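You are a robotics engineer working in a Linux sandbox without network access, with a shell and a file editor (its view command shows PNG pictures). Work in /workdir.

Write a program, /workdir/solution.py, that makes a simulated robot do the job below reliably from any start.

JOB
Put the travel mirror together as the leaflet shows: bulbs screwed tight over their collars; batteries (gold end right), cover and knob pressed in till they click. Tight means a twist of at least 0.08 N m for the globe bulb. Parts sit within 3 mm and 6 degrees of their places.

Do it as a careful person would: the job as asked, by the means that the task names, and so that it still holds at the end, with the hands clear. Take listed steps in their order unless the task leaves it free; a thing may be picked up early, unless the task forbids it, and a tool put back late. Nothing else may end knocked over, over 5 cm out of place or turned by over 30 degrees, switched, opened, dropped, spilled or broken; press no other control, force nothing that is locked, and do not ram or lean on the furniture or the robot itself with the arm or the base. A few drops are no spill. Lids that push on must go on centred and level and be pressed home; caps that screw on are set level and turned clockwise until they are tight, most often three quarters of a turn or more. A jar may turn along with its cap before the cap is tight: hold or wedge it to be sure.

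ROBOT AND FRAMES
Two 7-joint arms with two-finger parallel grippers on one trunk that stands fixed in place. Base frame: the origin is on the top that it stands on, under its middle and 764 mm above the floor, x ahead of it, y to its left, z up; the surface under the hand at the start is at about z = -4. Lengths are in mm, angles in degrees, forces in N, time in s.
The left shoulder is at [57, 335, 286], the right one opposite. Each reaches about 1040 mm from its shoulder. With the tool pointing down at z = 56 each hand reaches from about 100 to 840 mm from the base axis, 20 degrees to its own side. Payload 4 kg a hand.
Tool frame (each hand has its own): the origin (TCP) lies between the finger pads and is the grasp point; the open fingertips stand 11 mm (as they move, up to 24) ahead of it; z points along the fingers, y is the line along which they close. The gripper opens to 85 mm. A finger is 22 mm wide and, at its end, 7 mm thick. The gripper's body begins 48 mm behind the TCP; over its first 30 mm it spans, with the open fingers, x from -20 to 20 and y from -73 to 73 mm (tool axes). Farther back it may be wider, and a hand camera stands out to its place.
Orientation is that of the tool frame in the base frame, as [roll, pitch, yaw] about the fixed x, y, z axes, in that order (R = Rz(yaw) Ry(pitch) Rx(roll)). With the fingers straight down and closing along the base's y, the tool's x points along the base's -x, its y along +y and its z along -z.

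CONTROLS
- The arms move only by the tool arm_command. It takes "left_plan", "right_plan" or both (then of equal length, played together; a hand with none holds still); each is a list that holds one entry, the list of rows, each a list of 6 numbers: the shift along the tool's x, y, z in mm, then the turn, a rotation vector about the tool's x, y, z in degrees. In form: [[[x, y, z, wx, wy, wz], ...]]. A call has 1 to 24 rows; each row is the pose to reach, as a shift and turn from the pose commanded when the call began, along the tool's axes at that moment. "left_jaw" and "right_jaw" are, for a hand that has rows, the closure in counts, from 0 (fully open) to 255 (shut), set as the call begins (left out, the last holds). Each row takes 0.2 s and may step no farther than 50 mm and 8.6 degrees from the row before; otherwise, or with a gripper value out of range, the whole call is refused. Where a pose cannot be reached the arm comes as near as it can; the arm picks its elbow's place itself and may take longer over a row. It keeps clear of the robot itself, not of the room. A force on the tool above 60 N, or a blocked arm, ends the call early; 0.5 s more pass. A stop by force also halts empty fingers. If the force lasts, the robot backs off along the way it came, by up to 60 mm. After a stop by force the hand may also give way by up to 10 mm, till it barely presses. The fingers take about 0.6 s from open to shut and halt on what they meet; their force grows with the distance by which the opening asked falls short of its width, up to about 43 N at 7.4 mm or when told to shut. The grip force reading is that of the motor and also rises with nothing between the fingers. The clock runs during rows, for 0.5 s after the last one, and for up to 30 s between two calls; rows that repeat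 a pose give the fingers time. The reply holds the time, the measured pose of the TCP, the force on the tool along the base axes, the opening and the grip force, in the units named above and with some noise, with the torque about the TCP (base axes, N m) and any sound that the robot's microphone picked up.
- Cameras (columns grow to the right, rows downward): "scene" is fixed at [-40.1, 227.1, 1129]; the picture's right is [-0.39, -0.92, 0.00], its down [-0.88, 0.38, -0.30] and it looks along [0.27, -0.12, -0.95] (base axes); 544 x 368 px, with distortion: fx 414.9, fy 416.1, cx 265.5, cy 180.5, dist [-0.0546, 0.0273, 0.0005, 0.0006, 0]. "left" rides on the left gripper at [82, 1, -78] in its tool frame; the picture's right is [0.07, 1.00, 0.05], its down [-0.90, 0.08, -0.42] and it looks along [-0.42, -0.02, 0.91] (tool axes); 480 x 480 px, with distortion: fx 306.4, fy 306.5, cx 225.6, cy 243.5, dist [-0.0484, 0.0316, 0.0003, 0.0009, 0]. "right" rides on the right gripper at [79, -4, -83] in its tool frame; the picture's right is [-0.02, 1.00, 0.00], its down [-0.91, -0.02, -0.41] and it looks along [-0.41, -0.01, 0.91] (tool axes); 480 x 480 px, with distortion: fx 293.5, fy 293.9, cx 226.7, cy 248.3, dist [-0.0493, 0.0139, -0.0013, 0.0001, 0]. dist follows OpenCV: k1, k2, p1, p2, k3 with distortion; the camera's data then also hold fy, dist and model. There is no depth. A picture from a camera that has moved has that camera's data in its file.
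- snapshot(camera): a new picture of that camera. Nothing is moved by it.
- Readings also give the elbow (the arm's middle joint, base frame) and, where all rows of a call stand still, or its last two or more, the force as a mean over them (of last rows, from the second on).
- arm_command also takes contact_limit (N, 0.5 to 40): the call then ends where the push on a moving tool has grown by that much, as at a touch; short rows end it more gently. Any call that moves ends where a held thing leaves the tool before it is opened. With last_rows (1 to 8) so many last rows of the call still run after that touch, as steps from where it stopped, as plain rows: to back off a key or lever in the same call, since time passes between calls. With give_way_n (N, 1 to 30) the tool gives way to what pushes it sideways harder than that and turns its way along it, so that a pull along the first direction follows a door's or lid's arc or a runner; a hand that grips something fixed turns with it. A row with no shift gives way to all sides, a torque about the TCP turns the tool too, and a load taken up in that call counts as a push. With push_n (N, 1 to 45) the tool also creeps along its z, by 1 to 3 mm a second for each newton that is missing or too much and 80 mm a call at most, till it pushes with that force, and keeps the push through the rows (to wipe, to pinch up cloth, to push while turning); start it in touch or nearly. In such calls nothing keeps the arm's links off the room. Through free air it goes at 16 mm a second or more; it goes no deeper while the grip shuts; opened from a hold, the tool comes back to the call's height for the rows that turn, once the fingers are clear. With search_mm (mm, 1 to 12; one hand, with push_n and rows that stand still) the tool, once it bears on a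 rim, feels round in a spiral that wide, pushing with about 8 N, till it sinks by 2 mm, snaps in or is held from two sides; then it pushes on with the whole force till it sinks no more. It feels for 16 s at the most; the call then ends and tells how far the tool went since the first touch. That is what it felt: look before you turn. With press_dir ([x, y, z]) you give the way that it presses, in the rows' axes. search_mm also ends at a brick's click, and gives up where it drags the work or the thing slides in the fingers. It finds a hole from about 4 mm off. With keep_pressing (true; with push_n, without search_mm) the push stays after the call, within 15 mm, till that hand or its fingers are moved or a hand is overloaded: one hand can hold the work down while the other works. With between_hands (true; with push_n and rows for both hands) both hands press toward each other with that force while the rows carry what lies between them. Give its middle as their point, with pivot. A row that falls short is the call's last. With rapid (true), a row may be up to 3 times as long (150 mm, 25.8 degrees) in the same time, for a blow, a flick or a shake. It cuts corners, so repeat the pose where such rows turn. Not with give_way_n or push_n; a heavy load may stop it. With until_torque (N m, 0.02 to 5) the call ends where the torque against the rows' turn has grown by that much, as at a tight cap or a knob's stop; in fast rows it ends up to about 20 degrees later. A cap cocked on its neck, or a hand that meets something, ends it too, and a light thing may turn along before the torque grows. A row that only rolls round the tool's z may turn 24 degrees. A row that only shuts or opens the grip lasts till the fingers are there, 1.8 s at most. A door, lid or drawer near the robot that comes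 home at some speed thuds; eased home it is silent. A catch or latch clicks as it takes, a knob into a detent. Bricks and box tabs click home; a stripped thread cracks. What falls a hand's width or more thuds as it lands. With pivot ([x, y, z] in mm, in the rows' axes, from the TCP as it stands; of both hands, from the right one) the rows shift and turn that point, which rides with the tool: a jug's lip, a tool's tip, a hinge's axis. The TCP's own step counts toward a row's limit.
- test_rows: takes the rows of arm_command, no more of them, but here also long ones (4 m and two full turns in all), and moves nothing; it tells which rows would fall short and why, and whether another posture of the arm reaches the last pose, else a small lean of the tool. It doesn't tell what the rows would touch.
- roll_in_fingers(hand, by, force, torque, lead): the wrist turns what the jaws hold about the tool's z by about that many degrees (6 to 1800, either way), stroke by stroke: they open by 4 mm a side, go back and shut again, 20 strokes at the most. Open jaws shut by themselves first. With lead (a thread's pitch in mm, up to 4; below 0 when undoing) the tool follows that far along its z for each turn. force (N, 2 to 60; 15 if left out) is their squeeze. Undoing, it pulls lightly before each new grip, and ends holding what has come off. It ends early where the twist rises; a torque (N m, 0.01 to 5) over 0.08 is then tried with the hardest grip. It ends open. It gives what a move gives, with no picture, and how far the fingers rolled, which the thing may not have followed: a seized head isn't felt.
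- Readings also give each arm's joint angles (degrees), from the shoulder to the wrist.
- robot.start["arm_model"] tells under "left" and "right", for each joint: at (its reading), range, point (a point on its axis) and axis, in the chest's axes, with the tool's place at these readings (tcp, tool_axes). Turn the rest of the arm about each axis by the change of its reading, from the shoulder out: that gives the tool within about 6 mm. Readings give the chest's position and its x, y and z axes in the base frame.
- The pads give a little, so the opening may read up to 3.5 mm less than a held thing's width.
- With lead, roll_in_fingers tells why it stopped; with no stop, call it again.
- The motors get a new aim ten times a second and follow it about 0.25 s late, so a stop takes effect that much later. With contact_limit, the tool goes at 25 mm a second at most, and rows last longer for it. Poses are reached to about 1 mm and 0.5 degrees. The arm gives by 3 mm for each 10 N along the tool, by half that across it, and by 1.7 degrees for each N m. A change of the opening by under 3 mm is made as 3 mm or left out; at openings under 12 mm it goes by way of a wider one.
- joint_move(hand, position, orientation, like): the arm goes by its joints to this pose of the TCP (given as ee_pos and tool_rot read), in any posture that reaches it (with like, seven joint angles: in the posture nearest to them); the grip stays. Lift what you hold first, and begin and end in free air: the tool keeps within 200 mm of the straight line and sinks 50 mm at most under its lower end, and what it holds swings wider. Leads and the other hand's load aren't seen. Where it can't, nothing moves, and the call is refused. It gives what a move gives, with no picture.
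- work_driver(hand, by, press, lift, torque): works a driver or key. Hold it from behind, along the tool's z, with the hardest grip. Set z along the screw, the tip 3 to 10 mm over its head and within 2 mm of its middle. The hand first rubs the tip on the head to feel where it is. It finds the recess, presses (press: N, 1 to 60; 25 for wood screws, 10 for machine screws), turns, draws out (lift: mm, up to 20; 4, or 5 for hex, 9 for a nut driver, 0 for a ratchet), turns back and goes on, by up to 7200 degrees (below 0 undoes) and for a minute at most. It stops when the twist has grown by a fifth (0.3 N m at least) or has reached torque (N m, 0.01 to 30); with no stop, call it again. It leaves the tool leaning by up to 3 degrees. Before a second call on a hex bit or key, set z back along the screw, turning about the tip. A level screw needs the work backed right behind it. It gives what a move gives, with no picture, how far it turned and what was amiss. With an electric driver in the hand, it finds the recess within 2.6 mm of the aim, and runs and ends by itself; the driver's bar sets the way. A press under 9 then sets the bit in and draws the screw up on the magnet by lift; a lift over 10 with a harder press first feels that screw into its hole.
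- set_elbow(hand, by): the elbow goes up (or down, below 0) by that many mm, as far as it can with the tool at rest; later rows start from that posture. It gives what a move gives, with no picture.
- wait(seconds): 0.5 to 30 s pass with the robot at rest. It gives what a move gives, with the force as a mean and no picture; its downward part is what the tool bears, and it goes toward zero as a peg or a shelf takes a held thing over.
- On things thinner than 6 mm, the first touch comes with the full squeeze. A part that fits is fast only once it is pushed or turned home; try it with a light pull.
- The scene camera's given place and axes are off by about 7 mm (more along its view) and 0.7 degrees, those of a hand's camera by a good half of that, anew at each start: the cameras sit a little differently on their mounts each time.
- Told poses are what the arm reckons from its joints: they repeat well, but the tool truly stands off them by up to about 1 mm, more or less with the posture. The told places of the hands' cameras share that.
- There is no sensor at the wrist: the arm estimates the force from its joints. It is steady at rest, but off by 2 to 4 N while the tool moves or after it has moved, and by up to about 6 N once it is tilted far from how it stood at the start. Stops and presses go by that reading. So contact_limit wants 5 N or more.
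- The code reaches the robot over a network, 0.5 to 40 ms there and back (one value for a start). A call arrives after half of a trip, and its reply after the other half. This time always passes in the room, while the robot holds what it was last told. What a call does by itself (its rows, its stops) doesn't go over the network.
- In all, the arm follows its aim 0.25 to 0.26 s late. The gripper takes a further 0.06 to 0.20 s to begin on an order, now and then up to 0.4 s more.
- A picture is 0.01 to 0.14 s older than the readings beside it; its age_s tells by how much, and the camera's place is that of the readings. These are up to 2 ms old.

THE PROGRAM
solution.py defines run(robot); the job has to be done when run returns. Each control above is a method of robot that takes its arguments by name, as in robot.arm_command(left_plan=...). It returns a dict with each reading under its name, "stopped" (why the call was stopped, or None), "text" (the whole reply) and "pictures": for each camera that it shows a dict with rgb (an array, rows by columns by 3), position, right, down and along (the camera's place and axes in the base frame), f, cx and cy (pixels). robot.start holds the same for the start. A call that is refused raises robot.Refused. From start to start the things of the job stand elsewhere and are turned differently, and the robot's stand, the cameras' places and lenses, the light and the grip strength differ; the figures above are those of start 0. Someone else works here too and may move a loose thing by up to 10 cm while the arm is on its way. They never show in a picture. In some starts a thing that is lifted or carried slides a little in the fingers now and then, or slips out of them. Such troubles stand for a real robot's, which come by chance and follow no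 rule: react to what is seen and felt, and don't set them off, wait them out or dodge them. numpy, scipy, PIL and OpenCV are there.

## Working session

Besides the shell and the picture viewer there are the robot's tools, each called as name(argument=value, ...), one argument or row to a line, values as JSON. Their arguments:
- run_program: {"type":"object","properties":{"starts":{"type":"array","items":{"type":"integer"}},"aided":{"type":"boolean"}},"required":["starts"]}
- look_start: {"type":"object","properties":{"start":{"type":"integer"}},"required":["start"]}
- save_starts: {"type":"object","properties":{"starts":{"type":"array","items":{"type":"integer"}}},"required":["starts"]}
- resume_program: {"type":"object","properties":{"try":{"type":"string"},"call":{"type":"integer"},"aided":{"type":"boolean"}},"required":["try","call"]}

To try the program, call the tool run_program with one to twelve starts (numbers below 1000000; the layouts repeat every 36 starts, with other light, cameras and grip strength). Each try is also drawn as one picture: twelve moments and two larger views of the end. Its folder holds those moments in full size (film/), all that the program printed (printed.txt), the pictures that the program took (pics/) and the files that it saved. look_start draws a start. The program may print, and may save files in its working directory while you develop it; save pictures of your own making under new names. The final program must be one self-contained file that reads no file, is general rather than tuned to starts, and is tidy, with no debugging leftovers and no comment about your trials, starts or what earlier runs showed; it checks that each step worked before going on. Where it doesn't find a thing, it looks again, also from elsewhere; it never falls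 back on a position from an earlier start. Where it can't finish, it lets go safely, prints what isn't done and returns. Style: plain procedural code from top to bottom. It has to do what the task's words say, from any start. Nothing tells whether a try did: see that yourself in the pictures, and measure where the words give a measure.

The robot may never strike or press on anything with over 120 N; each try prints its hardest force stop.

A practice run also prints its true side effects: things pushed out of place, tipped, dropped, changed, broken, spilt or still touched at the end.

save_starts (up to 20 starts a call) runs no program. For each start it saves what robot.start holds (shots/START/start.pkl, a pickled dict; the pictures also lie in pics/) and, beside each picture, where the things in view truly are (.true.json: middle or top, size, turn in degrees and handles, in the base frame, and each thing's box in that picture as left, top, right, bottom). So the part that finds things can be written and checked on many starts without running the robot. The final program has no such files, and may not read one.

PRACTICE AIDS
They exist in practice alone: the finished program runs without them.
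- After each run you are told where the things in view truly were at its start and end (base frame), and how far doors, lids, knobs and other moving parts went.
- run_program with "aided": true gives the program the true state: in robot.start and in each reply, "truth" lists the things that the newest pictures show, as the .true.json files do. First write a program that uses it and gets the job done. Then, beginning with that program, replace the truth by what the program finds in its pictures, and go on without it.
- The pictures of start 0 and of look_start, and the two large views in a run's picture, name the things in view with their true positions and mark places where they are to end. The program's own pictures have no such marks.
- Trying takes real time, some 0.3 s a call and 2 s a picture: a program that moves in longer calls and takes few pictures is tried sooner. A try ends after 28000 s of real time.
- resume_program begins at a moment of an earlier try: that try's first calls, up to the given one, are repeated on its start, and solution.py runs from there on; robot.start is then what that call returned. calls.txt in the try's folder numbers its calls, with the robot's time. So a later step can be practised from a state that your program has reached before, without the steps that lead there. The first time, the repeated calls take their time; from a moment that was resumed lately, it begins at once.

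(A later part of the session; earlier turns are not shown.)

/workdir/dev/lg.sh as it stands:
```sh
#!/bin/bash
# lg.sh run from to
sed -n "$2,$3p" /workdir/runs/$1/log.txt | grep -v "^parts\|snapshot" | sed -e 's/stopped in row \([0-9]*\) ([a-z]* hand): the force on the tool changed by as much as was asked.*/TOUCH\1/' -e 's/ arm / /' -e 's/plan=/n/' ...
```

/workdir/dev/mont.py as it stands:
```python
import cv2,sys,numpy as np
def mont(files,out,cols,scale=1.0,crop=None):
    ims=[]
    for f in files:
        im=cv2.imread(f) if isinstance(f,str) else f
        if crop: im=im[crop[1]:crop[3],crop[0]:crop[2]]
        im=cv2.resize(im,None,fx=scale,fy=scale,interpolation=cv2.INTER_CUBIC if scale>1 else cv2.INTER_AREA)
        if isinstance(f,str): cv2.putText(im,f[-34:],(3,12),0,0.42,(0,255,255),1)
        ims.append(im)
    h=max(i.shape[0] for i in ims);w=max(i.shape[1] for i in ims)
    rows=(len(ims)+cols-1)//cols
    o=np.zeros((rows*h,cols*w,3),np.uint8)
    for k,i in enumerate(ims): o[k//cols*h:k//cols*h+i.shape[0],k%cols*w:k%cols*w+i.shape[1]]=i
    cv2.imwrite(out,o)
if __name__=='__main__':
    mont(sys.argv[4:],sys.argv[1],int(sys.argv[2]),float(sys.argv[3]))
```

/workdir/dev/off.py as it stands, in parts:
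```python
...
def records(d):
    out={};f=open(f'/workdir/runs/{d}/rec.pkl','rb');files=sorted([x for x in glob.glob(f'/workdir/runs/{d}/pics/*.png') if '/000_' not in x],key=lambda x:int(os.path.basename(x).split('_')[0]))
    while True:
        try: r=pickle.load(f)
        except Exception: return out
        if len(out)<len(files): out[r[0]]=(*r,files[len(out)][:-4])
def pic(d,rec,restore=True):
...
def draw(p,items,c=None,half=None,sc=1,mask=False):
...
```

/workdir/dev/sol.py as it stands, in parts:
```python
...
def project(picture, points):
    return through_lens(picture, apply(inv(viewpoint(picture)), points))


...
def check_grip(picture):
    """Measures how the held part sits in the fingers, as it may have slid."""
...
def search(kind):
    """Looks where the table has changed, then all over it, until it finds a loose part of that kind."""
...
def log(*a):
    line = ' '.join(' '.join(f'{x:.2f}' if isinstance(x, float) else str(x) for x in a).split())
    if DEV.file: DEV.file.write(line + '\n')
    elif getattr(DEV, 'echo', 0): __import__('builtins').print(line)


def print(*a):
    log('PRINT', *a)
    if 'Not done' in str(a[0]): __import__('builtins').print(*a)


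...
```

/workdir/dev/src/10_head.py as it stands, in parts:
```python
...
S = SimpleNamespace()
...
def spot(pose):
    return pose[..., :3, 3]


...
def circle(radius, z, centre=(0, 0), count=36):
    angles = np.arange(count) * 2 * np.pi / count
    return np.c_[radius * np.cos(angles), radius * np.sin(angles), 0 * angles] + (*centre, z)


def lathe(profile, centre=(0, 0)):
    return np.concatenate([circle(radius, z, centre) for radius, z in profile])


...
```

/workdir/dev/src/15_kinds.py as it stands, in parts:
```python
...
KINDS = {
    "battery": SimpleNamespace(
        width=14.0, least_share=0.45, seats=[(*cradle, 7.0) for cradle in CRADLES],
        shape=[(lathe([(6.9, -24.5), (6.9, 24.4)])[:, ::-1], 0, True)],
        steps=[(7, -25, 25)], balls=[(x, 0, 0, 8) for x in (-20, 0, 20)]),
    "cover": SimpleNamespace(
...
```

```bash
cd /workdir; dev/lg.sh 021_start14 250 368 170 | cut -c1-150 | grep -v "^#.*n24 \|^#.*n1 p"
```

```text
===== cover [237.88 377.26 13.68] -> [ -28. -106. 9.7]
#205 t328 r n24,jaw=0 p [237.1, 240.3, 209.2] F [0 0 0] Tz -0.07 op 85.3/0 j [ 66 29 1 95 -28 35 40]
#206 t329 r n3,jaw=0 p [237.1, 249.9, 214.2] F [0 0 1] Tz -0.03 op 85.3/0 j [ 66 29 0 93 -28 35 47]
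free fit -1.62 2.09 [1.] flat [1.]
measured cover [237.51 375.74 10.3 ] 0.00 [1.]
plan cover seat right cost 10.37 lean 0.00 w 27.96 [224.84 105.19 32.01]
#210 t334 r n8,jaw=105 p [235.2, 340.4, 71.6] F [0 1 0] Tz -0.01 op 50.4/0 j [ 78 67 12 37 -11 77 15]
last look [-0.06 0.11 -0. ] 0.00 [1. 0.95]
#212 t336 r n2,cont=9,jaw=141 p [235.2, 340.8, 26.9] F [1 0 2] Tz 0.07 op 38.4/0 j [ 78 70 11 39 -11 73 16]
#213 t338 r n2,jaw=255 p [235.2, 340.6, 26.6] F [0 1 1] Tz 0.00 op 28.0/46 j [ 78 69 11 39 -11 72 16]
#214 t339 r n1,cont=12 p [235.3, 340.9, 46.8] F [-1 1 0] Tz -0.12 op 28.0/47 j [ 78 68 11 38 -11 75 15]
#216 t342 r n11 p [222.0, 70.1, 103.2] F [0 1 0] Tz 0.01 op 28.0/46 j [ 76 32 12 106 -9 43 28]
in hand [35.32 0. 16.3 ] moved [-0.03 -0.3 0.29] [-0. -1.14 -0. ] 0.93 1
follow [-0.78 -0.81 -0.18 -0.28 0.24] [0.74]
follow [ 0.03 0.06 -0. 0.01 0.25] [0.83]
#218 t343 r n3 p [221.1, 70.7, 74.7] F [0 0 1] Tz 0.06 op 28.0/46 j [ 75 35 11 108 -10 38 28]
#219 t345 r n1,cont=9 p [221.4, 71.2, 57.9] F [1 1 1] Tz 0.01 op 28.0/47 j [ 75 37 10 108 -10 36 28] TOUCH1
over place [-0.91 0.49 9.55]
#220 t356 r n2,push=9,sear=4,pres=[-0.0, 0.0, 1.0] p [224.1, 73.8, 54.2] F [-1 -1 2] Tz -0.04 op 28.4/47 j [ 75 39 10 105 -9 40 26] stopped in row 2 (
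over place [1.85 1.87 4.83]
#222 t358 r n6,cont=18 p [223.7, 74.4, 53.8] F [-1 1 3] Tz -0.08 op 28.4/47 j [ 75 39 10 105 -9 40 26] TOUCH6
over place [1.52 2.81 3.69]
#224 t360 r n2,jaw=143 p [224.3, 73.5, 54.1] F [0 0 0] Tz -0.13 op 37.2/0 j [ 75 39 10 105 -9 40 26]
#225 t361 r n3 p [224.3, 74.1, 103.6] F [ 0 0 -1] Tz -0.14 op 37.2/0 j [ 75 33 10 103 -7 47 24]
#227 t363 r n4,jaw=255 p [224.2, 106.7, 83.0] F [-1 -1 1] Tz 0.06 op 0.0/36 j [ 74 37 8 100 -7 43 27]
#228 t365 r n1,cont=8 p [224.3, 107.2, 69.8] F [1 1 1] Tz 0.15 op 0.0/38 j [ 74 38 8 101 -7 41 27] TOUCH1
#229 t366 r n4 p [224.4, 107.2, 69.3] F [ 0 0 11] Tz 0.15 op 0.0/37 j [ 74 38 8 101 -7 41 27]
#230 t367 r n4 p [224.3, 107.4, 69.0] F [-2 -4 25] Tz 0.14 op 0.0/37 j [ 74 38 8 101 -7 42 27]
#231 t368 r n3 p [224.4, 107.5, 68.9] F [-3 -6 35] Tz 0.13 op 0.0/37 j [ 74 38 8 101 -7 42 27]
#232 t370 r n3 p [224.4, 107.6, 68.8] F [-2 -9 45] Tz 0.15 op 0.0/37 j [ 74 38 8 100 -7 42 26]
pressed 4.51 3.51
#233 t371 r n5 p [223.8, 104.7, 107.7] F [ 0 0 -1] Tz -0.16 op 0.0/37 j [74 34 8 99 -6 47 26]
PRINT Trouble: the cover did not click
#234 t372 r n2,jaw=228 p [223.8, 105.0, 107.9] F [ 1 1 -1] Tz -0.14 op 9.9/0 j [74 34 8 99 -6 47 26]
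#235 t374 r n3 p [224.0, 104.9, 158.4] F [ 0 2 -1] Tz -0.18 op 9.9/0 j [74 30 8 96 -4 55 25]
===== cover [224.14 105.98 31.82] -> [ -28. -106. 9.7]
#237 t377 r n5,jaw=0 p [222.0, 45.8, 195.3] F [0 2 0] Tz -0.10 op 85.3/0 j [ 62 16 2 112 -14 45 42]
#240 t381 r n15,jaw=0 p [218.3, 53.8, 158.8] F [0 0 1] Tz -0.04 op 85.3/0 j [ 56 20 10 125 -58 38 0]
free fit -0.88 1.57 [0.99 0.98] flat [0.99 0.98]
measured cover [224.66 105.18 31.8 ] 0.00 [0.99 0.98]
plan cover seat right cost 8.82 lean 0.00 w 27.96 [224.14 105.98 31.82]
#243 t386 r n16,jaw=105 p [226.2, 140.5, 93.7] F [0 1 1] Tz 0.03 op 50.4/0 j [76 39 8 93 -7 48 23]
last look [-0. 0.14 -0. ] -0.02 [1. 1. 0.93]
#245 t388 r n2,cont=9,jaw=141 p [226.2, 140.4, 48.8] F [0 0 3] Tz 0.05 op 38.4/0 j [76 43 9 95 -9 42 24]
#246 t390 r n2,jaw=255 p [226.5, 140.4, 48.7] F [0 2 2] Tz 0.02 op 28.0/46 j [76 43 9 95 -9 42 24]
#247 t391 r n1,cont=12 p [226.1, 140.4, 69.0] F [ 0 0 -1] Tz -0.28 op 28.0/47 j [76 41 9 94 -8 45 24]
#249 t392 r n4 p [226.1, 141.2, 104.1] F [0 0 0] Tz -0.15 op 28.0/47 j [76 38 9 92 -8 50 22]
in hand [-35.13 0. 16.9 ] moved [ 0.03 -0.08 -0.4 ] [-0. -0.63 0. ] 0.87 27
follow [-0.2 0.81 -0.09 0.27 0.07] [0.77]
follow [-0.06 0.03 0.02 -0. 0.19] [0.99]
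#251 t394 r n3 p [226.7, 141.0, 74.7] F [0 0 0] Tz 0.05 op 28.0/46 j [76 41 8 94 -8 46 23]
#252 t396 r n1,cont=9 p [226.9, 141.3, 51.3] F [0 2 2] Tz -0.01 op 28.0/47 j [75 44 8 94 -8 44 23] TOUCH1
over place [-0.29 -0.08 3.42]
#253 t397 r n5,cont=18 p [227.1, 141.5, 51.1] F [-1 -1 3] Tz -0.06 op 28.0/47 j [75 43 8 94 -8 43 23] TOUCH5
over place [-0.09 0.18 3.09]
#255 t399 r n2,jaw=144 p [227.2, 141.3, 51.0] F [-1 0 0] Tz -0.13 op 36.8/0 j [75 43 8 95 -8 43 23]
#256 t400 r n3 p [226.9, 141.2, 101.2] F [0 0 0] Tz -0.17 op 36.8/0 j [75 38 8 93 -7 49 22]
#258 t402 r n4,jaw=255 p [225.1, 106.7, 82.9] F [-1 -1 1] Tz -0.11 op 0.0/37 j [ 74 37 6 101 -5 43 26]
#259 t403 r n1,cont=8 p [224.7, 106.2, 69.8] F [0 0 3] Tz -0.05 op 0.0/37 j [ 74 38 6 101 -5 41 26] TOUCH1
#260 t404 r n3 p [225.0, 107.2, 69.2] F [-1 -2 13] Tz -0.05 op 0.0/37 j [ 74 38 6 101 -5 41 26]
#261 t406 r n4 p [225.0, 107.4, 68.9] F [-2 -4 24] Tz -0.05 op 0.0/37 j [ 74 38 6 101 -5 41 25]
#262 t407 r n4 p [225.0, 107.6, 68.8] F [-4 -7 36] Tz -0.07 op 0.0/37 j [ 74 38 6 101 -5 41 25]
#263 t408 r n3 p [225.1, 107.7, 68.7] F [-5 -9 46] Tz -0.07 op 0.0/37 j [ 74 38 6 101 -5 41 25]
pressed 4.58 3.48
#264 t410 r n5 p [225.4, 105.9, 108.2] F [ 0 0 -1] Tz -0.37 op 0.0/38 j [73 34 6 99 -4 47 25]
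PRINT Trouble: the cover did not click
#265 t411 r n2,jaw=228 p [225.6, 106.7, 108.1] F [-1 0 -1] Tz -0.33 op 9.9/0 j [73 34 6 99 -4 47 25]
#266 t412 r n3 p [225.1, 106.5, 158.6] F [ 0 1 -1] Tz -0.23 op 9.9/0 j [73 30 6 95 -4 55 24]
===== cover [224.99 106.18 31.75] -> [ -28. -106. 9.7]
#268 t415 r n5,jaw=0 p [222.9, 45.5, 195.4] F [0 1 1] Tz -0.02 op 85.3/0 j [ 60 16 0 112 -13 45 41]
#271 t420 r n15,jaw=0 p [219.4, 53.3, 158.6] F [1 1 1] Tz 0.08 op 85.3/0 j [ 52 20 7 125 -57 37 0]
free fit -1.05 1.87 [1. 0.97] flat [0.99 0.97]
measured cover [224.84 105.35 31.8 ] 0.00 [0.99 0.97]
plan cover seat right cost 8.78 lean 0.00 w 27.96 [224.99 106.18 31.75]
#274 t424 r n16,jaw=105 p [227.1, 140.0, 93.7] F [-1 0 0] Tz -0.04 op 50.0/0 j [74 39 7 93 -6 48 21]
last look [-0.07 0.15 -0. ] 0.01 [0.99 1. 0.95]
#276 t426 r n2,cont=9,jaw=141 p [226.5, 139.8, 48.5] F [0 1 1] Tz 0.14 op 37.9/0 j [75 43 7 95 -7 42 22]
#277 t428 r n2,jaw=255 p [226.6, 139.9, 48.8] F [1 1 1] Tz 0.12 op 28.4/46 j [75 43 7 95 -7 42 22]
#278 t429 r n1,cont=12 p [226.6, 140.1, 68.9] F [-2 0 -1] Tz -0.19 op 28.4/46 j [75 41 7 94 -7 44 22]
#280 t430 r n4 p [226.4, 140.5, 103.7] F [ 0 1 -1] Tz -0.09 op 28.4/47 j [75 38 7 93 -6 50 21]
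in hand [-34.45 -0. 17. ] moved [-0.1 -0.62 -0.12] [-0. -0.29 -0. ] 0.76 27
follow [ 0.1 -0.02 -0.16 -0.01 0.07] [0.8]
follow [-0.03 0.03 0.02 0. 0.21] [0.97]
#282 t432 r n3 p [226.7, 140.2, 74.6] F [0 1 2] Tz 0.04 op 28.4/47 j [74 41 7 94 -6 45 21]
#283 t433 r n1,cont=9 p [227.2, 140.3, 48.6] F [0 1 4] Tz 0.08 op 28.0/47 j [74 43 6 95 -6 42 21]
over place [-0.64 -0.19 -0.01]
#284 t435 r n4,cont=18 p [227.4, 140.6, 48.3] F [-2 -4 20] Tz 0.08 op 28.0/47 j [74 43 6 95 -6 42 21]
over place [-0.44 0.08 -0.25]
#285 t436 r n2 p [227.5, 140.3, 48.6] F [-1 0 3] Tz 0.08 op 28.0/46 j [75 43 7 95 -7 42 22]
#286 t437 r n2,jaw=144 p [227.5, 140.2, 48.5] F [0 0 2] Tz 0.06 op 36.8/0 j [75 43 7 95 -7 42 23]
#287 t438 r n3 p [227.4, 140.1, 98.3] F [0 0 0] Tz -0.03 op 37.2/0 j [75 38 7 93 -6 49 22]
#289 t440 r n4,jaw=255 p [224.4, 106.1, 83.2] F [0 0 2] Tz 0.05 op 0.0/37 j [ 73 37 6 100 -5 43 25]
#290 t441 r n1,cont=8 p [224.4, 105.8, 65.7] F [0 1 2] Tz 0.17 op 0.0/37 j [ 73 38 5 101 -5 40 25] TOUCH1
#291 t442 r n4 p [224.5, 106.1, 65.3] F [-2 -3 13] Tz 0.14 op 0.0/37 j [ 73 39 5 101 -5 40 25]
#292 t444 r n4 p [224.3, 105.8, 64.0] F [-2 -6 24] Tz 0.12 op 0.0/37 j [ 73 39 5 101 -5 40 25] heard: snap
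pressed 0.63 -1.07 snap
#293 t445 r n4 p [225.4, 106.6, 108.1] F [ 0 2 -1] Tz -0.26 op 0.0/37 j [73 34 5 99 -4 47 24]
follow [-0.33 -0.22 0.21 -0.16 0.14] [0.75]
follow [-0.05 0.21 0.03 0.03 0.27] [0.96]
in seat cover [ 0.51 -0.1 0.21] [0.99]
```

```bash
cd /workdir; dev/lg.sh 021_start12 342 400 200
```

```text
===== knob [ 444.21 -139.22 6.85] -> [ 128. -106. 8.3]
#276 t406 l n13,jaw=0 p [389.3, -67.8, 109.4] F [-1 -1 2] Tz 0.18 op 85.0/0 j [ 54 30 7 114 -27 14 0]
free fit -3.25 3.55 [0.91] flat [0.89]
measured knob [ 443.79 -140.9 9.63] 0.00 [0.89]
plan knob seat left cost 4.64 lean 0.00 w 24.18 [205.96 -20.47 30.96]
#279 t410 l n7,jaw=116 p [443.5, -141.2, 72.4] F [-2 0 1] Tz 0.07 op 46.5/0 j [ 56 53 11 68 -10 60 -29]
last look [-0.18 0.06 0. ] -0.00 [0.88 0.73]
#281 t412 l n2,cont=9,jaw=152 p [443.0, -141.4, 28.2] F [-1 -1 3] Tz 0.04 op 34.3/0 j [ 56 56 10 69 -11 55 -28]
#282 t413 l n2,jaw=255 p [443.0, -141.4, 28.3] F [-1 -2 3] Tz 0.04 op 24.1/44 j [ 56 56 10 69 -11 55 -28]
#283 t414 l n1,cont=12 p [442.8, -141.1, 48.4] F [2 0 2] Tz -0.13 op 24.1/44 j [ 56 55 11 69 -10 58 -29]
#285 t417 l n12 p [204.9, -20.8, 104.0] F [ 1 -2 1] Tz 0.09 op 24.1/44 j [ 87 28 27 117 -20 40 -93]
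in hand [ 0.45 0. 18.66] moved [ 1.78 0.06 -3.14] [ 0. -1.24 0. ] 0.97 27
follow [-0.31 0.24 0.08 -0.16 0.33] [0.97]
follow [ 0.26 -0.11 0.1 0.11 0.13] [1.]
#287 t419 l n3 p [204.3, -21.7, 72.0] F [0 0 1] Tz 0.06 op 24.1/44 j [ 86 32 26 118 -24 35 -90]
#288 t420 l n1,cont=9 p [203.9, -22.6, 60.6] F [-1 -2 3] Tz 0.04 op 24.5/43 j [ 85 33 24 119 -25 33 -89] TOUCH1
over place [-0.59 -0.67 13.93]
#289 t437 l n2,push=9,sear=4,pres=[0.0, -0.0, 1.0] p [204.3, -21.5, 59.0] F [-2 -1 11] Tz 0.05 op 24.5/44 j [ 85 33 24 119 -25 32 -89] the left tool went since the first touch: [0.3, 1.1, -1.5]
#290 t438 l n1 p [205.5, -19.7, 59.1] F [ 0 -1 2] Tz -0.06 op 24.5/44 j [ 85 33 24 119 -25 32 -89]
over place [ 1.06 2.22 12.44]
PRINT Trouble: the knob does not go into its seat
#291 t439 l n1,cont=8 p [204.8, -19.1, 83.9] F [2 0 0] Tz 0.05 op 24.5/44 j [ 87 30 26 118 -22 36 -91]
PRINT Trouble: no hand can get there
#292 t441 l n1,cont=8 p [204.8, -19.6, 109.3] F [ 0 -1 0] Tz -0.03 op 24.5/44 j [ 88 27 28 117 -20 40 -93]
PRINT Trouble: no hand can get there
#293 t442 l n1,cont=8 p [205.2, -19.6, 134.3] F [0 0 1] Tz -0.06 op 24.5/44 j [ 90 24 30 115 -17 45 -96]
PRINT Trouble: no hand can get there
#294 t444 l n1,cont=8 p [204.9, -19.7, 159.6] F [-1 0 1] Tz -0.06 op 24.5/44 j [ 91 22 31 113 -15 49 -98]
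PRINT Trouble: no hand can get there
#295 t449 l n4,cont=7 p [205.4, -20.0, 49.0] F [ 3 -1 3] Tz -0.02 op 24.5/44 j [ 83 34 22 120 -25 30 -88] TOUCH3
#296 t450 l n2,jaw=155 p [205.1, -19.8, 48.7] F [-1 1 2] Tz -0.16 op 32.9/0 j [ 84 35 22 119 -25 30 -89]
#297 t452 l n3 p [204.5, -19.6, 99.0] F [ 0 -2 2] Tz -0.02 op 32.9/0 j [ 87 28 27 117 -20 39 -93]
===== knob [207.05 -18.58 33.47] -> [ 128. -106. 8.3]
#299 t456 l n16,jaw=0 p [207.1, 12.2, 166.6] F [-1 1 -1] Tz -0.08 op 85.0/0 j [ 69 20 5 111 -2 55 -7]
#302 t460 l n12,jaw=0 p [191.3, 39.3, 154.2] F [2 0 2] Tz 0.15 op 85.0/0 j [ 51 13 9 132 -41 39 -16]
free fit 1.86 3.06 [0.95 0.86] flat [0.83 0.48]
measured knob [206.41 -20.1 33.38] 3.06 [0.95 0.86]
plan knob seat left cost 7.43 lean 3.06 w 24.18 [206.08 -20.41 31.14]
#305 t463 l n7,jaw=116 p [205.4, -19.5, 97.0] F [ 0 -1 1] Tz -0.08 op 46.5/0 j [ 87 28 24 118 -14 36 -54]
last look [-0.05 -0.02 0. ] 0.00 [0.94 0.82 0.74]
#307 t465 l n2,cont=9,jaw=152 p [205.3, -19.9, 52.0] F [ 1 -1 3] Tz 0.09 op 34.3/0 j [ 84 34 20 120 -18 28 -52]
#308 t466 l n2,jaw=255 p [205.3, -19.8, 52.1] F [2 0 0] Tz 0.09 op 24.8/44 j [ 84 34 20 120 -18 28 -52]
#309 t468 l n1,cont=12 p [205.5, -20.2, 72.6] F [0 0 2] Tz -0.08 op 24.8/44 j [ 85 31 22 119 -16 32 -53]
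#311 t470 l n9 p [206.0, -20.5, 105.1] F [ 2 -1 0] Tz -0.04 op 24.8/44 j [ 92 29 35 117 -25 42 -86]
in hand [ 0.07 0. 18.75] moved [ 0.15 -0.12 -0.47] [-0. 0.23 0. ] 0.94 1
follow [-0.41 -0.05 -0.05 -0.1 0.33] [0.97]
follow [ 0.29 -0.1 0.08 0.11 0.13] [1.]
#313 t471 l n3 p [205.6, -19.8, 75.6] F [1 0 1] Tz -0.18 op 24.8/43 j [ 90 32 32 119 -29 36 -83]
#314 t473 l n1,cont=9 p [205.8, -21.0, 61.8] F [1 1 0] Tz -0.15 op 24.8/44 j [ 89 34 30 119 -31 34 -82] TOUCH1
over place [-0.13 -0.58 12.36]
```

```bash
cd /workdir; cat > dev/t53.py <<'E'
import glob,re,sys
kind=sys.argv[1]
for f in sorted(sum([glob.glob(f'/workdir/runs/{r}*/log.txt') for r in sys.argv[2:]],[])):
    for blk in open(f).read().split('===== ')[1:]:
        if not blk.startswith(kind) or ' seat ' not in blk: continue
        out=[]
        for l in blk.split('\n'):
            l=re.sub(r'\s+',' ',l.strip())
            if l.startswith('over place'): out.append('['+' '.join('%.1f'%float(x) for x in l[12:-1].split())+']')
            elif 'sear=' in l: out.append('SEARCH')
            elif l.startswith('in hand'):
                m=[float(x) for x in re.search(r'moved \[(.*?)\]',l).group(1).split()]
                out.append('h(%.1f %.1f %.1f)'%tuple(m))
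            elif l.startswith('pressed'): out.append(l)
            elif 'Trouble' in l: out.append('<<'+l[15:40]+'>>')
            elif l.startswith('in seat'): out.append('S'+re.search(r'\[.*?\]',l).group(0))
            if 'snap' in l and l.startswith('#'): out.append('snap')
        if len(sys.argv)>1 and (kind in('cover','knob') or 'SEARCH' in out): print(f.split('/')[-2][1:3]+f.split('/')[-2][9:].rjust(3),' '.join(out))
E
python3 dev/t53.py cover 018 019 02; python3 dev/t53.py knob 018 019 02
```

```text
18  7 snap snap snap h(0.3 0.1 0.1) [-0.2 -0.3 1.7] snap [-0.2 -0.8 0.2] snap S[0.95 0.21 0.19]
18  8 snap snap snap h(-0.6 -0.1 0.3) [-1.3 -0.1 8.7] SEARCH snap [-0.3 0.1 -0.0] snap S[ 0.12 0. -0.36]
21 11 snap snap snap h(0.0 -0.8 -0.5) [-0.5 1.9 10.9] SEARCH [-1.2 -0.3 1.2] [-1.2 -0.0 0.8] snap pressed -0.07 -2.27 snap snap S[ 0.23 -0.05 -0.22]
21 12 snap <<the right arm cannot get >>
21 12 snap snap <<the right arm cannot get >>
21 12 snap snap snap snap h(1.2 -0.1 -0.6) [-0.8 -0.4 9.2] SEARCH [-0.0 -1.3 2.4] snap [0.1 -0.9 0.1] snap S[ 0.31 -0.08 -0.55]
21 13 snap snap snap h(-0.1 0.2 -0.0) [-0.2 -0.3 0.6] snap [-0.6 -0.7 -0.5] snap S[ 0.41 0.05 -0.76]
21 14 snap snap snap h(-0.0 -0.3 0.3) [-0.9 0.5 9.6] SEARCH [1.9 1.9 4.8] [1.5 2.8 3.7] pressed 4.51 3.51 <<the cover did not click>>
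21 14 snap snap snap snap h(0.0 -0.1 -0.4) [-0.3 -0.1 3.4] [-0.1 0.2 3.1] pressed 4.58 3.48 <<the cover did not click>>
21 14 snap snap snap snap h(-0.1 -0.6 -0.1) [-0.6 -0.2 -0.0] [-0.4 0.1 -0.2] snap pressed 0.63 -1.07 snap snap S[ 0.51 -0.1 0.21]
21 15 snap snap snap h(3.4 -0.2 1.9) [0.1 0.4 8.2] SEARCH [1.0 1.0 3.0] [0.9 2.7 -0.2] snap pressed 0.65 -1.35 snap snap S[ 0.83 0.55 -0.37]
21 16 snap snap snap h(-0.3 -0.0 -0.1) [-0.3 -0.5 8.8] SEARCH [0.4 1.5 -1.3] [0.7 1.1 -1.4] snap pressed 0.46 -1.14 snap snap S[ 0.36 -0.03 -0. ]
21 17 snap snap snap h(0.0 -0.0 0.1) [-0.2 0.5 8.6] SEARCH [0.5 0.2 1.5] snap [0.3 -0.4 0.3] snap S[ 0.56 -0.04 -0.68]
21 19 snap snap snap <<the cover is no longer wh>>
21 19 snap snap snap snap h(0.4 0.2 0.6) [0.0 -0.6 0.5] snap [-0.3 -0.3 -0.2] snap S[1.81 0.56 0.54]
21 20 snap snap snap h(0.2 0.1 1.1) [-0.5 -0.2 0.2] snap [-0.5 0.1 -0.8] snap S[ 0.14 -0.14 -0.7 ]
21 42 snap snap snap h(-0.5 -0.1 -0.7) [1.6 0.0 9.4] SEARCH [-0.3 -0.3 2.0] snap [-0.3 -0.7 0.5] snap S[ 0.24 0.02 -0.5 ]
21 61 snap snap snap h(0.8 -0.2 2.6) [0.8 -0.9 -0.9] [1.5 -0.9 -1.5] snap pressed 0.86 -0.84 snap snap S[-0.01 0.79 -0.31]
21  8 snap snap snap h(-0.6 0.0 0.1) [-0.1 0.0 2.2] snap [0.0 0.1 1.0] snap S[ 0.26 -0.01 -0.21]
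20  7 snap snap snap h(1.5 -0.0 -2.9) [0.7 0.5 3.1] [0.8 0.8 2.6] snap pressed 1.53 0.03 snap snap S[0.23 0.69 0.25]
21 11 snap snap snap h(1.3 -0.1 -0.6) [-0.0 0.8 1.7] [0.2 1.6 1.2] snap pressed 0.44 -0.86 snap snap S[0.22 0.69 0.5 ]
21 12 snap snap snap h(1.8 0.1 -3.1) [-0.6 -0.7 13.9] SEARCH [1.1 2.2 12.4] <<the knob does not go into>> <<no hand can get there>> <<no hand can get there>> <<no hand can get there>> <<no hand can get there>>
21 12 snap snap snap snap h(0.1 -0.1 -0.5) [-0.1 -0.6 12.4] SEARCH [0.7 0.2 3.3] [0.6 0.2 2.2] snap pressed 2.03 0.83 snap snap S[0.3 0.37 0.73]
21 13 snap snap snap h(0.2 0.1 -0.7) [0.5 0.1 1.6] snap [0.3 -0.5 0.4] snap S[-0.33 1.05 2.01]
21 14 snap snap snap h(1.2 -0.0 -0.8) [-0.3 0.3 12.1] SEARCH [1.3 0.3 2.8] [1.1 0.8 1.7] snap pressed 1.04 -0.16 snap snap S[-0.78 0.71 1.54]
21 15 snap snap snap <<the knob is no longer whe>>
21 15 snap snap snap h(2.5 -0.1 -3.0) [0.5 0.8 13.8] SEARCH [1.3 1.8 3.5] snap [1.4 2.1 2.2] snap S[-1.11 0.81 2.27]
21 16 snap snap snap h(1.1 -0.0 -0.3) [0.3 -0.3 2.3] snap [0.5 -0.3 -0.2] snap S[-0.08 0.85 1.58]
21 17 snap snap snap h(1.2 -0.1 -0.4) [0.3 0.2 1.6] snap [0.8 0.4 -0.2] snap S[0.1 0.95 0.76]
21 19 snap snap snap h(1.4 0.1 -2.8) [0.2 0.1 13.9] SEARCH [1.8 1.4 3.9] snap [1.2 1.6 1.7] snap S[-0.82 1.27 2.96]
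21 20 snap snap snap h(1.0 0.1 -2.6) [0.5 -0.5 12.8] SEARCH [1.0 0.7 3.0] [1.4 -0.2 -0.4] snap pressed 1.32 -0.18 snap snap S[-0.44 1.49 2.83]
21 42 snap snap snap h(1.4 0.0 -1.1) [-0.2 -1.5 12.0] SEARCH [1.2 1.1 2.0] snap [0.7 1.1 0.9] snap S[-0.2 0.79 1.03]
21 61 snap snap snap h(-0.2 0.1 -0.7) [0.1 0.4 2.1] [0.5 0.0 1.6] snap pressed 1.62 0.42 snap snap S[0.47 0.24 0.36]
21  8 snap snap snap h(1.2 -0.0 -0.3) [0.3 0.9 2.0] [0.6 1.0 2.0] snap pressed 0.56 -0.84 snap snap S[-0.11 0.68 1.55]
```

```bash
cd /workdir; export OMP_NUM_THREADS=1; cat dev/src/15_kinds.py; cat > dev/t54.py <<'E'
from off import *
import re
ims=[]
for s in (12,15,19,11):
    d=f'021_start{s}';R=records(d)
    for n,r in R.items():
        h=r[2].get('held')
        if h is not None and h.kind=='knob':
            p=pic(d,r);b=p.tool@S.in_hand;check_grip(p);a=p.tool@S.in_hand
            c=project(p,spot(b)[None])[0]
            ims.append(np.vstack([draw(p,[],c,50,3.5),draw(p,[(KINDS['knob'].shape,b,(0,0,255)),(KINDS['knob'].shape,a)],c,50,3.5)]));break
cv2.imwrite('v/a.png',np.hstack(ims))
E
python3 dev/t54.py
```

```text
# ---------------------------------------------------------------- the parts

# A part's frame lies in its middle (a bulb's in its globe), with the axes of the mirror when it
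# is fitted. width: across the grip; shape: see outline(); steps: cylinders (radius, from, to) and
# balls (x, y, z, radius) that cover it; seats: where it belongs on the mirror.
GLOBE = [(20 * np.cos(a), 20 * np.sin(a)) for a in np.radians(np.arange(-85, 86, 10))]
BALL = [(lathe(GLOBE), 0, True)]
COVER = (-119.3, 119.3, -14.3, 14.3)
LONG = ("battery", "cover")
KINDS = {
    "battery": SimpleNamespace(
        width=14.0, least_share=0.45, seats=[(*cradle, 7.0) for cradle in CRADLES],
        shape=[(lathe([(6.9, -24.5), (6.9, 24.4)])[:, ::-1], 0, True)],
        steps=[(7, -25, 25)], balls=[(x, 0, 0, 8) for x in (-20, 0, 20)]),
    "cover": SimpleNamespace(
        width=28.6, least_share=0.85, seats=[(-28, -106, 9.7)],
        shape=[(rectangle(*COVER, 9.7), 0, False), (rectangle(*COVER, -9.7)[::-1], 0, False)],
        steps=[], balls=[(x, 0, 0, 16) for x in range(-110, 111, 20)]),
    "knob": SimpleNamespace(
        width=25.0, least_share=0.75, seats=[(*SHAFT, 8.3)],
        shape=[(lathe([(12.2, -8.3), (12.2, 8.3)]), 0, True), (circle(12.2, 8.3), 0, False)],
        steps=[(12.5, -8.3, 8.3)], balls=[(0, 0, 0, 14)]),
    "collar": SimpleNamespace(
        width=34.0, least_share=0.72, seats=[(*socket, 8.0) for socket in SOCKETS],
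        shape=[(lathe([(16.6, -8), (16.6, 8)]), 0, True), (circle(16.6, 8), 0, False),
               (circle(11, 8), 0, False)],
        steps=[(17, -8, 8)], balls=[(0, 0, 0, 17)]),
    "bulb": SimpleNamespace(
        width=40.0, least_share=0.62, seats=[(*socket, 37.2) for socket in SOCKETS],
        shape=[(lathe(GLOBE), 1, True), (lathe([(12.5, -22), (12.5, -15.6)]), 1, True),
               (lathe([(3, -36), (5.8, -33), (5.8, -22)]), 0, True)],
        steps=[(20, -10, 10), (17, -16, 16), (12.5, -22, 20), (6, -36, -22)],
        balls=[(0, 0, 0, 20), (0, 0, -28, 9)]),
}


def scaled(pose):
    return pose @ np.diag([S.scale, S.scale, S.scale, 1])


def surface(kind, poses):
    """Points that span a part at these poses."""
    return apply(scaled(poses), np.concatenate([points for points, _, _ in KINDS[kind].shape]))


def over_ground(kind, poses):
    points = surface(kind, poses)
    return (points[..., 2] - ground_level(points)).min(-1)
```

View /workdir/v/a.png

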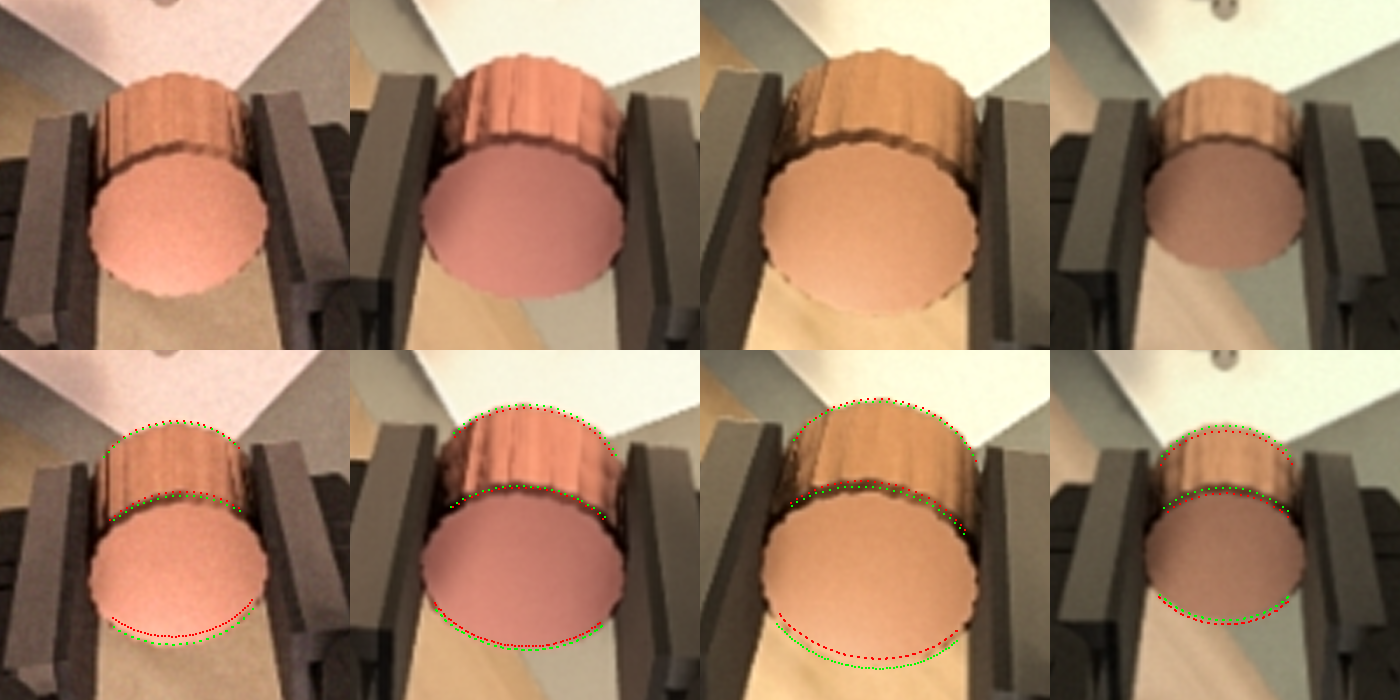

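```bash
cd /workdir; export OMP_NUM_THREADS=1; cat > dev/t55.py <<'E'
from off import *
rows=[]
for s in (8,11,12,13,14,15,16,17,19,20,42,61):
    d=f'021_start{s}';R=records(d)
    for n,r in R.items():
        h=r[2].get('held')
        if h is not None and h.kind=='knob':
            p=pic(d,r);b=S.in_hand;out=[]
            sz=[t['size'] for t in p.truth if t['name']=='dimmer knob']
            for rad,lo,hi,rt in((12.2,-8.3,8.3,12.2),(12.5,-8.3,8.3,12.5),(12.5,-8.3,8.7,12.3),(12.4,-8.3,9.0,12.4)):
                KINDS['knob'].shape=[(lathe([(rad,lo),(rad,hi)]),0,True),(circle(rt,hi),0,False)]
                S.in_hand=b;check_grip(p);out.append(spot(S.in_hand-b)[[0,2]])
            rows.append(np.ravel(out));print(s,round(S.scale,3),np.round(np.array(sz)/S.scale,1),np.round(out,1).tolist());break
print(np.mean(rows,0).round(2),np.std(rows,0).round(2))
E
python3 dev/t55.py
```

```text
8 0.921 [] [[1.2, -0.3], [0.9, -0.0], [0.9, 0.2], [1.0, 0.2]]
11 0.937 [] [[1.3, -0.6], [0.8, 0.1], [0.9, 0.2], [0.9, 0.4]]
12 0.967 [] [[1.8, -3.1], [-0.5, -0.5], [-0.5, -0.2], [-0.5, -0.0]]
13 0.967 [] [[0.2, -0.7], [-0.3, -0.1], [-0.3, 0.1], [-0.2, 0.2]]
14 0.977 [] [[1.2, -0.8], [0.5, -0.1], [0.5, 0.2], [0.6, 0.3]]
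15 0.992 [] [[2.5, -3.0], [0.3, -0.5], [0.3, -0.2], [0.3, 0.0]]
16 0.947 [] [[1.1, -0.3], [0.8, 0.1], [0.7, 0.5], [0.8, 0.7]]
17 0.95 [] [[1.2, -0.4], [0.9, 0.1], [0.9, 0.0], [0.9, 0.3]]
19 0.943 [] [[1.4, -2.8], [-0.2, -0.5], [-0.1, -0.4], [-0.1, -0.3]]
20 0.934 [] [[1.0, -2.6], [-0.6, -0.0], [-0.6, 0.1], [-0.5, 0.3]]
42 0.939 [[25.6 25.6 17. ]] [[1.4, -1.1], [0.7, -0.2], [0.7, 0.0], [0.3, 0.5]]
61 0.976 [] [[-0.2, -0.7], [-0.2, -0.3], [-0.4, -0.1], [-0.4, 0.2]]
[ 1.17 -1.37  0.26 -0.17  0.25  0.03  0.26  0.23] [0.64 1.1  0.54 0.22 0.55 0.22 0.55 0.24]
```

```bash
cd /workdir; export OMP_NUM_THREADS=1; cat > dev/t56.py <<'E'
import glob,re,sys,numpy as np
np.set_printoptions(precision=2,suppress=True,linewidth=200)
for kind in ('battery','cover','knob','collar','bulb'):
    H=[];Sx=[];first=[];srch=0
    for f in sorted(sum([glob.glob(f'/workdir/runs/{r}*/log.txt') for r in sys.argv[1:]],[])):
        for blk in open(f).read().split('===== ')[1:]:
            if not blk.startswith(kind) or not re.search(r'plan \w+ seat',blk): continue
            m=re.search(r'moved \[(.*?)\]',blk)
            if m: H.append([float(x) for x in m.group(1).split()])
            m=re.findall(r'in seat \w+ \[(.*?)\]',blk)
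            if m: Sx.append([float(x) for x in m[-1].split()])
            srch+='sear=' in blk
    H=np.array(H);print(kind,len(H),'search',srch,'hand med',np.median(H,0),'mad',np.median(abs(H-np.median(H,0)),0),'seat med',np.median(Sx,0),np.std(Sx,0))
    print('   big',[tuple(h[[0,2]].round(1).tolist()) for h in H if np.hypot(h[0],h[2])>2])
E
python3 dev/t56.py 021
```

```text
battery 49 search 4 hand med [ 0.02  0.01 -0.05] mad [0.28 0.03 0.13] seat med [-0.25  0.03  0.23] [1.29 0.48 0.47]
   big [(2.2, -2.7), (0.2, 3.1), (-1.6, 2.8), (2.8, 0.4)]
cover 14 search 7 hand med [ 0.04 -0.09  0.03] mad [0.24 0.11 0.46] seat med [ 0.33 -0.02 -0.34] [0.45 0.3  0.38]
   big [(3.4, 2.0), (0.8, 2.6)]
knob 13 search 7 hand med [ 1.18 -0.02 -0.72] mad [0.2  0.06 0.4 ] seat med [-0.15  0.8   1.54] [0.47 0.33 0.84]
   big [(1.8, -3.1), (2.5, -3.0), (1.4, -2.8), (1.0, -2.6)]
collar 74 search 28 hand med [-0.11 -0.04  0.17] mad [0.27 0.04 0.25] seat med [-0.07  0.06  0.2 ] [0.44 0.38 0.39]
   big []
bulb 71 search 0 hand med [-0.1   0.02  0.16] mad [0.41 0.05 0.27] seat med [-0.01  0.12  0.67] [0.57 0.43 0.37]
   big [(-1.3, 2.0), (-2.2, 2.2), (-1.9, 2.9), (-2.2, 2.4), (-1.6, 2.1)]
```

```bash
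cd /workdir; sed -i "s/if 'snap' in l and l.startswith('#')/if 'heard: snap' in l and l.startswith('#')/" dev/t53.py; python3 dev/t53.py collar 021 | sed 's/ S\[.*//' ; python3 dev/t53.py battery 021| sed 's/ S\[.*//'; dev/lg.sh 021_start19 476 498 220;  dev/lg.sh 021_start20 456 470 220
```

```text
21 11 h(-0.1 -0.1 0.1) [0.3 -0.5 12.5] SEARCH [-0.5 -1.7 -2.4]
21 12 h(-0.8 -0.0 -0.4) [-0.5 -1.1 14.3] SEARCH [-0.2 1.4 -0.4]
21 13 h(-0.3 -0.0 -0.2) [-1.3 0.3 14.9] SEARCH [-0.2 0.5 -0.0]
21 13 h(0.1 -0.0 -0.2) [-1.1 0.8 14.8] SEARCH [-0.3 -1.7 0.2]
21 13 h(0.0 -0.0 -0.9) [0.9 -0.2 14.6] SEARCH [0.3 0.6 -1.0]
21 13 h(-0.6 -0.0 -0.1) [0.5 0.4 14.4] SEARCH [-1.9 0.1 0.4]
21 14 h(1.0 0.0 0.7) [0.5 -1.1 15.3] SEARCH [-0.4 -1.7 -0.7]
21 15 h(-0.1 -0.0 0.3) [0.1 0.7 15.2] SEARCH [-0.7 -0.8 -0.9]
21 15 h(-0.2 -0.0 0.4) [0.5 -1.3 15.4] SEARCH [0.1 1.1 0.2]
21 16 h(0.6 -0.1 0.4) [0.3 -1.3 13.3] SEARCH [0.2 -0.0 1.4]
21 16 h(0.8 -0.1 0.3) [0.8 -0.4 15.9] SEARCH [0.5 -2.1 -0.5]
21 16 h(-0.9 -0.0 0.2) [0.5 0.8 15.4] SEARCH [-0.6 -0.2 -0.9]
21 17 h(0.2 -0.0 0.0) [-0.3 -0.3 14.8] SEARCH [-3.5 -1.3 -0.9]
21 17 h(0.2 -0.0 0.4) [0.2 0.0 14.2] SEARCH [-0.4 0.3 -1.0]
21 19 h(-0.9 -0.0 0.3) [0.2 0.4 14.2] SEARCH [0.2 2.6 10.1] <<the collar does not go ov>> h(-0.1 0.0 -1.4) [0.1 0.5 -0.0]
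21 19 h(-0.6 0.0 0.1) [-0.1 -0.9 14.5] SEARCH [-0.7 1.0 -0.8]
21 19 h(-0.1 0.0 -0.3) [0.3 -0.2 14.4] SEARCH [-2.2 1.4 -2.8]
21 20 h(-0.4 -0.1 0.3) [1.1 -0.4 14.1] SEARCH [-0.6 -1.1 -0.8]
21 20 h(-0.2 -0.1 -0.3) [0.5 0.7 14.8] SEARCH [-1.1 1.0 -2.2]
21 20 h(-0.1 0.2 -0.7) [1.4 -0.8 14.9] SEARCH [1.1 -2.9 13.7] <<the collar does not go ov>> h(-0.0 -0.2 -0.7) [-0.4 0.3 -0.3]
21 42 h(0.8 -0.0 -0.0) [-0.1 -0.4 15.1] SEARCH [-0.6 -0.1 0.8]
21 42 h(0.1 -0.1 0.2) [-0.1 2.8 12.8] SEARCH [0.2 2.5 7.3]
21 42 h(-0.5 -0.1 0.7) [0.9 -0.6 13.8] SEARCH [0.6 1.0 -0.5]
21 61 h(-0.9 -0.1 0.3) [1.6 0.4 15.3] SEARCH [-1.0 0.8 0.6]
21 61 h(-0.5 0.1 0.1) [0.1 -0.1 15.1] SEARCH [-0.6 1.9 -0.6]
21  8 h(0.1 0.1 -0.0) [0.7 0.2 15.1] SEARCH [0.5 -1.3 1.0]
21  8 h(0.0 0.1 0.3) [0.7 -0.3 14.9] SEARCH [-0.5 1.7 -0.2]
21  8 h(1.1 -0.0 -0.5) [-0.1 -0.6 14.4] SEARCH [0.4 0.2 -0.9]
21 13 h(0.9 -0.0 -0.4) [0.1 0.9 8.9] SEARCH [-0.9 0.5 7.0] [-0.9 0.5 6.9] snap pressed -0.20 -0.20 snap
21 16 h(2.2 -0.6 -2.7) [-0.1 -0.0 12.1] SEARCH [-0.1 1.1 5.3] [0.1 1.2 3.6] snap pressed 1.66 -1.44 snap
21 19 h(0.2 0.1 3.1) [1.8 -0.5 17.9] SEARCH [2.6 -1.8 10.0] <<the battery does not go i>> h(-0.2 -0.1 0.2) [0.5 0.1 0.7]
21  8 h(0.3 0.2 -0.0) [-0.6 -1.1 8.4] SEARCH [-0.1 0.7 3.0] [-0.1 0.7 3.0] snap pressed -1.34 -1.34 snap
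#362 t578 l n2,jaw=255 p [87.1, -47.4, 20.0] F [-1 1 -1] Tz 0.02 op 32.0/39 j [ 70 40 -8 117 -14 27 -64]
#363 t579 l n1,cont=12 p [87.6, -47.7, 39.3] F [-1 0 -2] Tz -0.14 op 32.0/39 j [ 71 37 -8 117 -14 30 -65]
#365 t582 l n15 p [345.5, -24.1, 105.0] F [-2 1 -1] Tz -0.01 op 32.0/39 j [ 56 30 16 111 -30 36 -102]
in hand [ 0.53 0. 21.39] moved [-0.86 -0.02 0.26] [-0. -0.05 0. ] 1.00 1
follow [-0.25 -0.2 -0.18 0.12 0.32] [0.85]
follow [ 0.07 0.04 -0. -0.09 0.21] [1.]
#367 t584 l n3 p [345.6, -23.0, 75.7] F [-1 1 -1] Tz 0.06 op 32.0/38 j [ 54 34 14 112 -33 32 -99]
#368 t585 l n1,cont=9 p [345.6, -23.2, 63.9] F [-1 2 0] Tz 0.07 op 32.0/39 j [ 53 35 12 113 -34 30 -98] TOUCH1
over place [ 0.17 0.38 14.21]
#369 t590 l n2,push=9,sear=4,pres=[0.2, -0.0, 1.0] p [345.8, -20.8, 58.9] F [-1 1 2] Tz 0.06 op 32.0/39 j [ 52 35 11 114 -36 28 -95] stopped in row 2 (left hand): it sank and bears again, or is held from two sides; the c
#370 t590 l n1 p [345.7, -20.7, 59.7] F [-1 1 1] Tz 0.07 op 32.0/40 j [ 52 35 11 114 -36 29 -95]
over place [ 0.22 2.62 10.07]
PRINT Trouble: the collar does not go over its socket
#371 t592 l n1,cont=8 p [345.7, -21.3, 84.4] F [ 0 2 -3] Tz -0.16 op 32.0/39 j [ 54 32 13 112 -33 32 -98]
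#373 t594 l n6 p [333.7, -130.6, 83.5] F [-3 3 -2] Tz 0.02 op 32.0/39 j [ 64 40 15 97 -30 40 -108]
in hand [-0.34 -0.02 21.66] moved [-0.05 0.01 -1.38] [ 0. -18.73 -0. ] 0.80 27
#375 t595 l n4 p [332.3, -136.8, 54.4] F [-2 2 -1] Tz -0.01 op 32.0/39 j [ 76 51 26 80 -18 58 -125]
#376 t597 l n1,cont=7 p [332.1, -136.4, 28.0] F [0 1 3] Tz 0.11 op 32.0/39 j [ 76 54 25 81 -19 55 -125]
over place [ 0.09 0.54 -0. ]
#377 t598 l n2,jaw=132 p [332.3, -136.4, 27.0] F [ 1 -1 1] Tz -0.04 op 41.2/0 j [ 76 54 25 81 -19 55 -125]
#378 t599 l n3 p [332.1, -136.9, 76.7] F [-3 1 -2] Tz -0.14 op 41.2/0 j [ 76 49 26 79 -17 60 -126]
#337 t506 l n2,jaw=255 p [247.1, -381.5, 19.3] F [-3 -1 -2] Tz 0.30 op 31.6/37 j [74 72 -3 34 3 67 -1]
#338 t507 l n1,cont=12 p [247.1, -381.6, 38.7] F [-3 1 -2] Tz -0.05 op 31.6/37 j [74 71 -3 33 3 69 -1]
#340 t512 l n21 p [386.8, 157.9, 103.5] F [-4 0 -1] Tz 0.19 op 31.6/37 j [ 11 26 -16 120 2 33 70]
in hand [-0.52 -0. 20.02] moved [-0.05 0.17 -0.71] [-0. -0.06 -0. ] 0.91 1
follow [-0.02 0.67 0.02 0.04 0.32] [0.81]
follow [-0.32 -0.18 0.06 -0.15 -0.12] [0.93]
#342 t513 l n3 p [387.6, 158.0, 73.7] F [-2 0 -1] Tz 0.40 op 31.6/37 j [ 12 30 -15 121 3 28 70]
#343 t515 l n1,cont=9 p [387.8, 158.0, 62.9] F [-4 0 0] Tz 0.34 op 31.6/37 j [ 12 32 -14 122 4 26 69] TOUCH1
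over place [ 1.42 -0.82 14.95]
#344 t532 l n2,push=9,sear=4,pres=[-0.1, 0.0, 1.0] p [388.7, 156.7, 61.9] F [-2 4 6] Tz 0.25 op 31.6/37 j [ 12 32 -15 121 5 26 68] the left tool went since the first touch: [0.8, -1.4, -1.0]
#345 t533 l n1 p [387.4, 155.8, 61.7] F [-2 1 1] Tz 0.25 op 31.6/37 j [ 12 32 -15 122 5 26 68]
over place [ 1.12 -2.93 13.74]
PRINT Trouble: the collar does not go over its socket
#346 t534 l n1,cont=8 p [387.1, 156.3, 86.3] F [-2 2 -2] Tz 0.14 op 31.6/37 j [ 11 28 -16 120 4 30 68]
```

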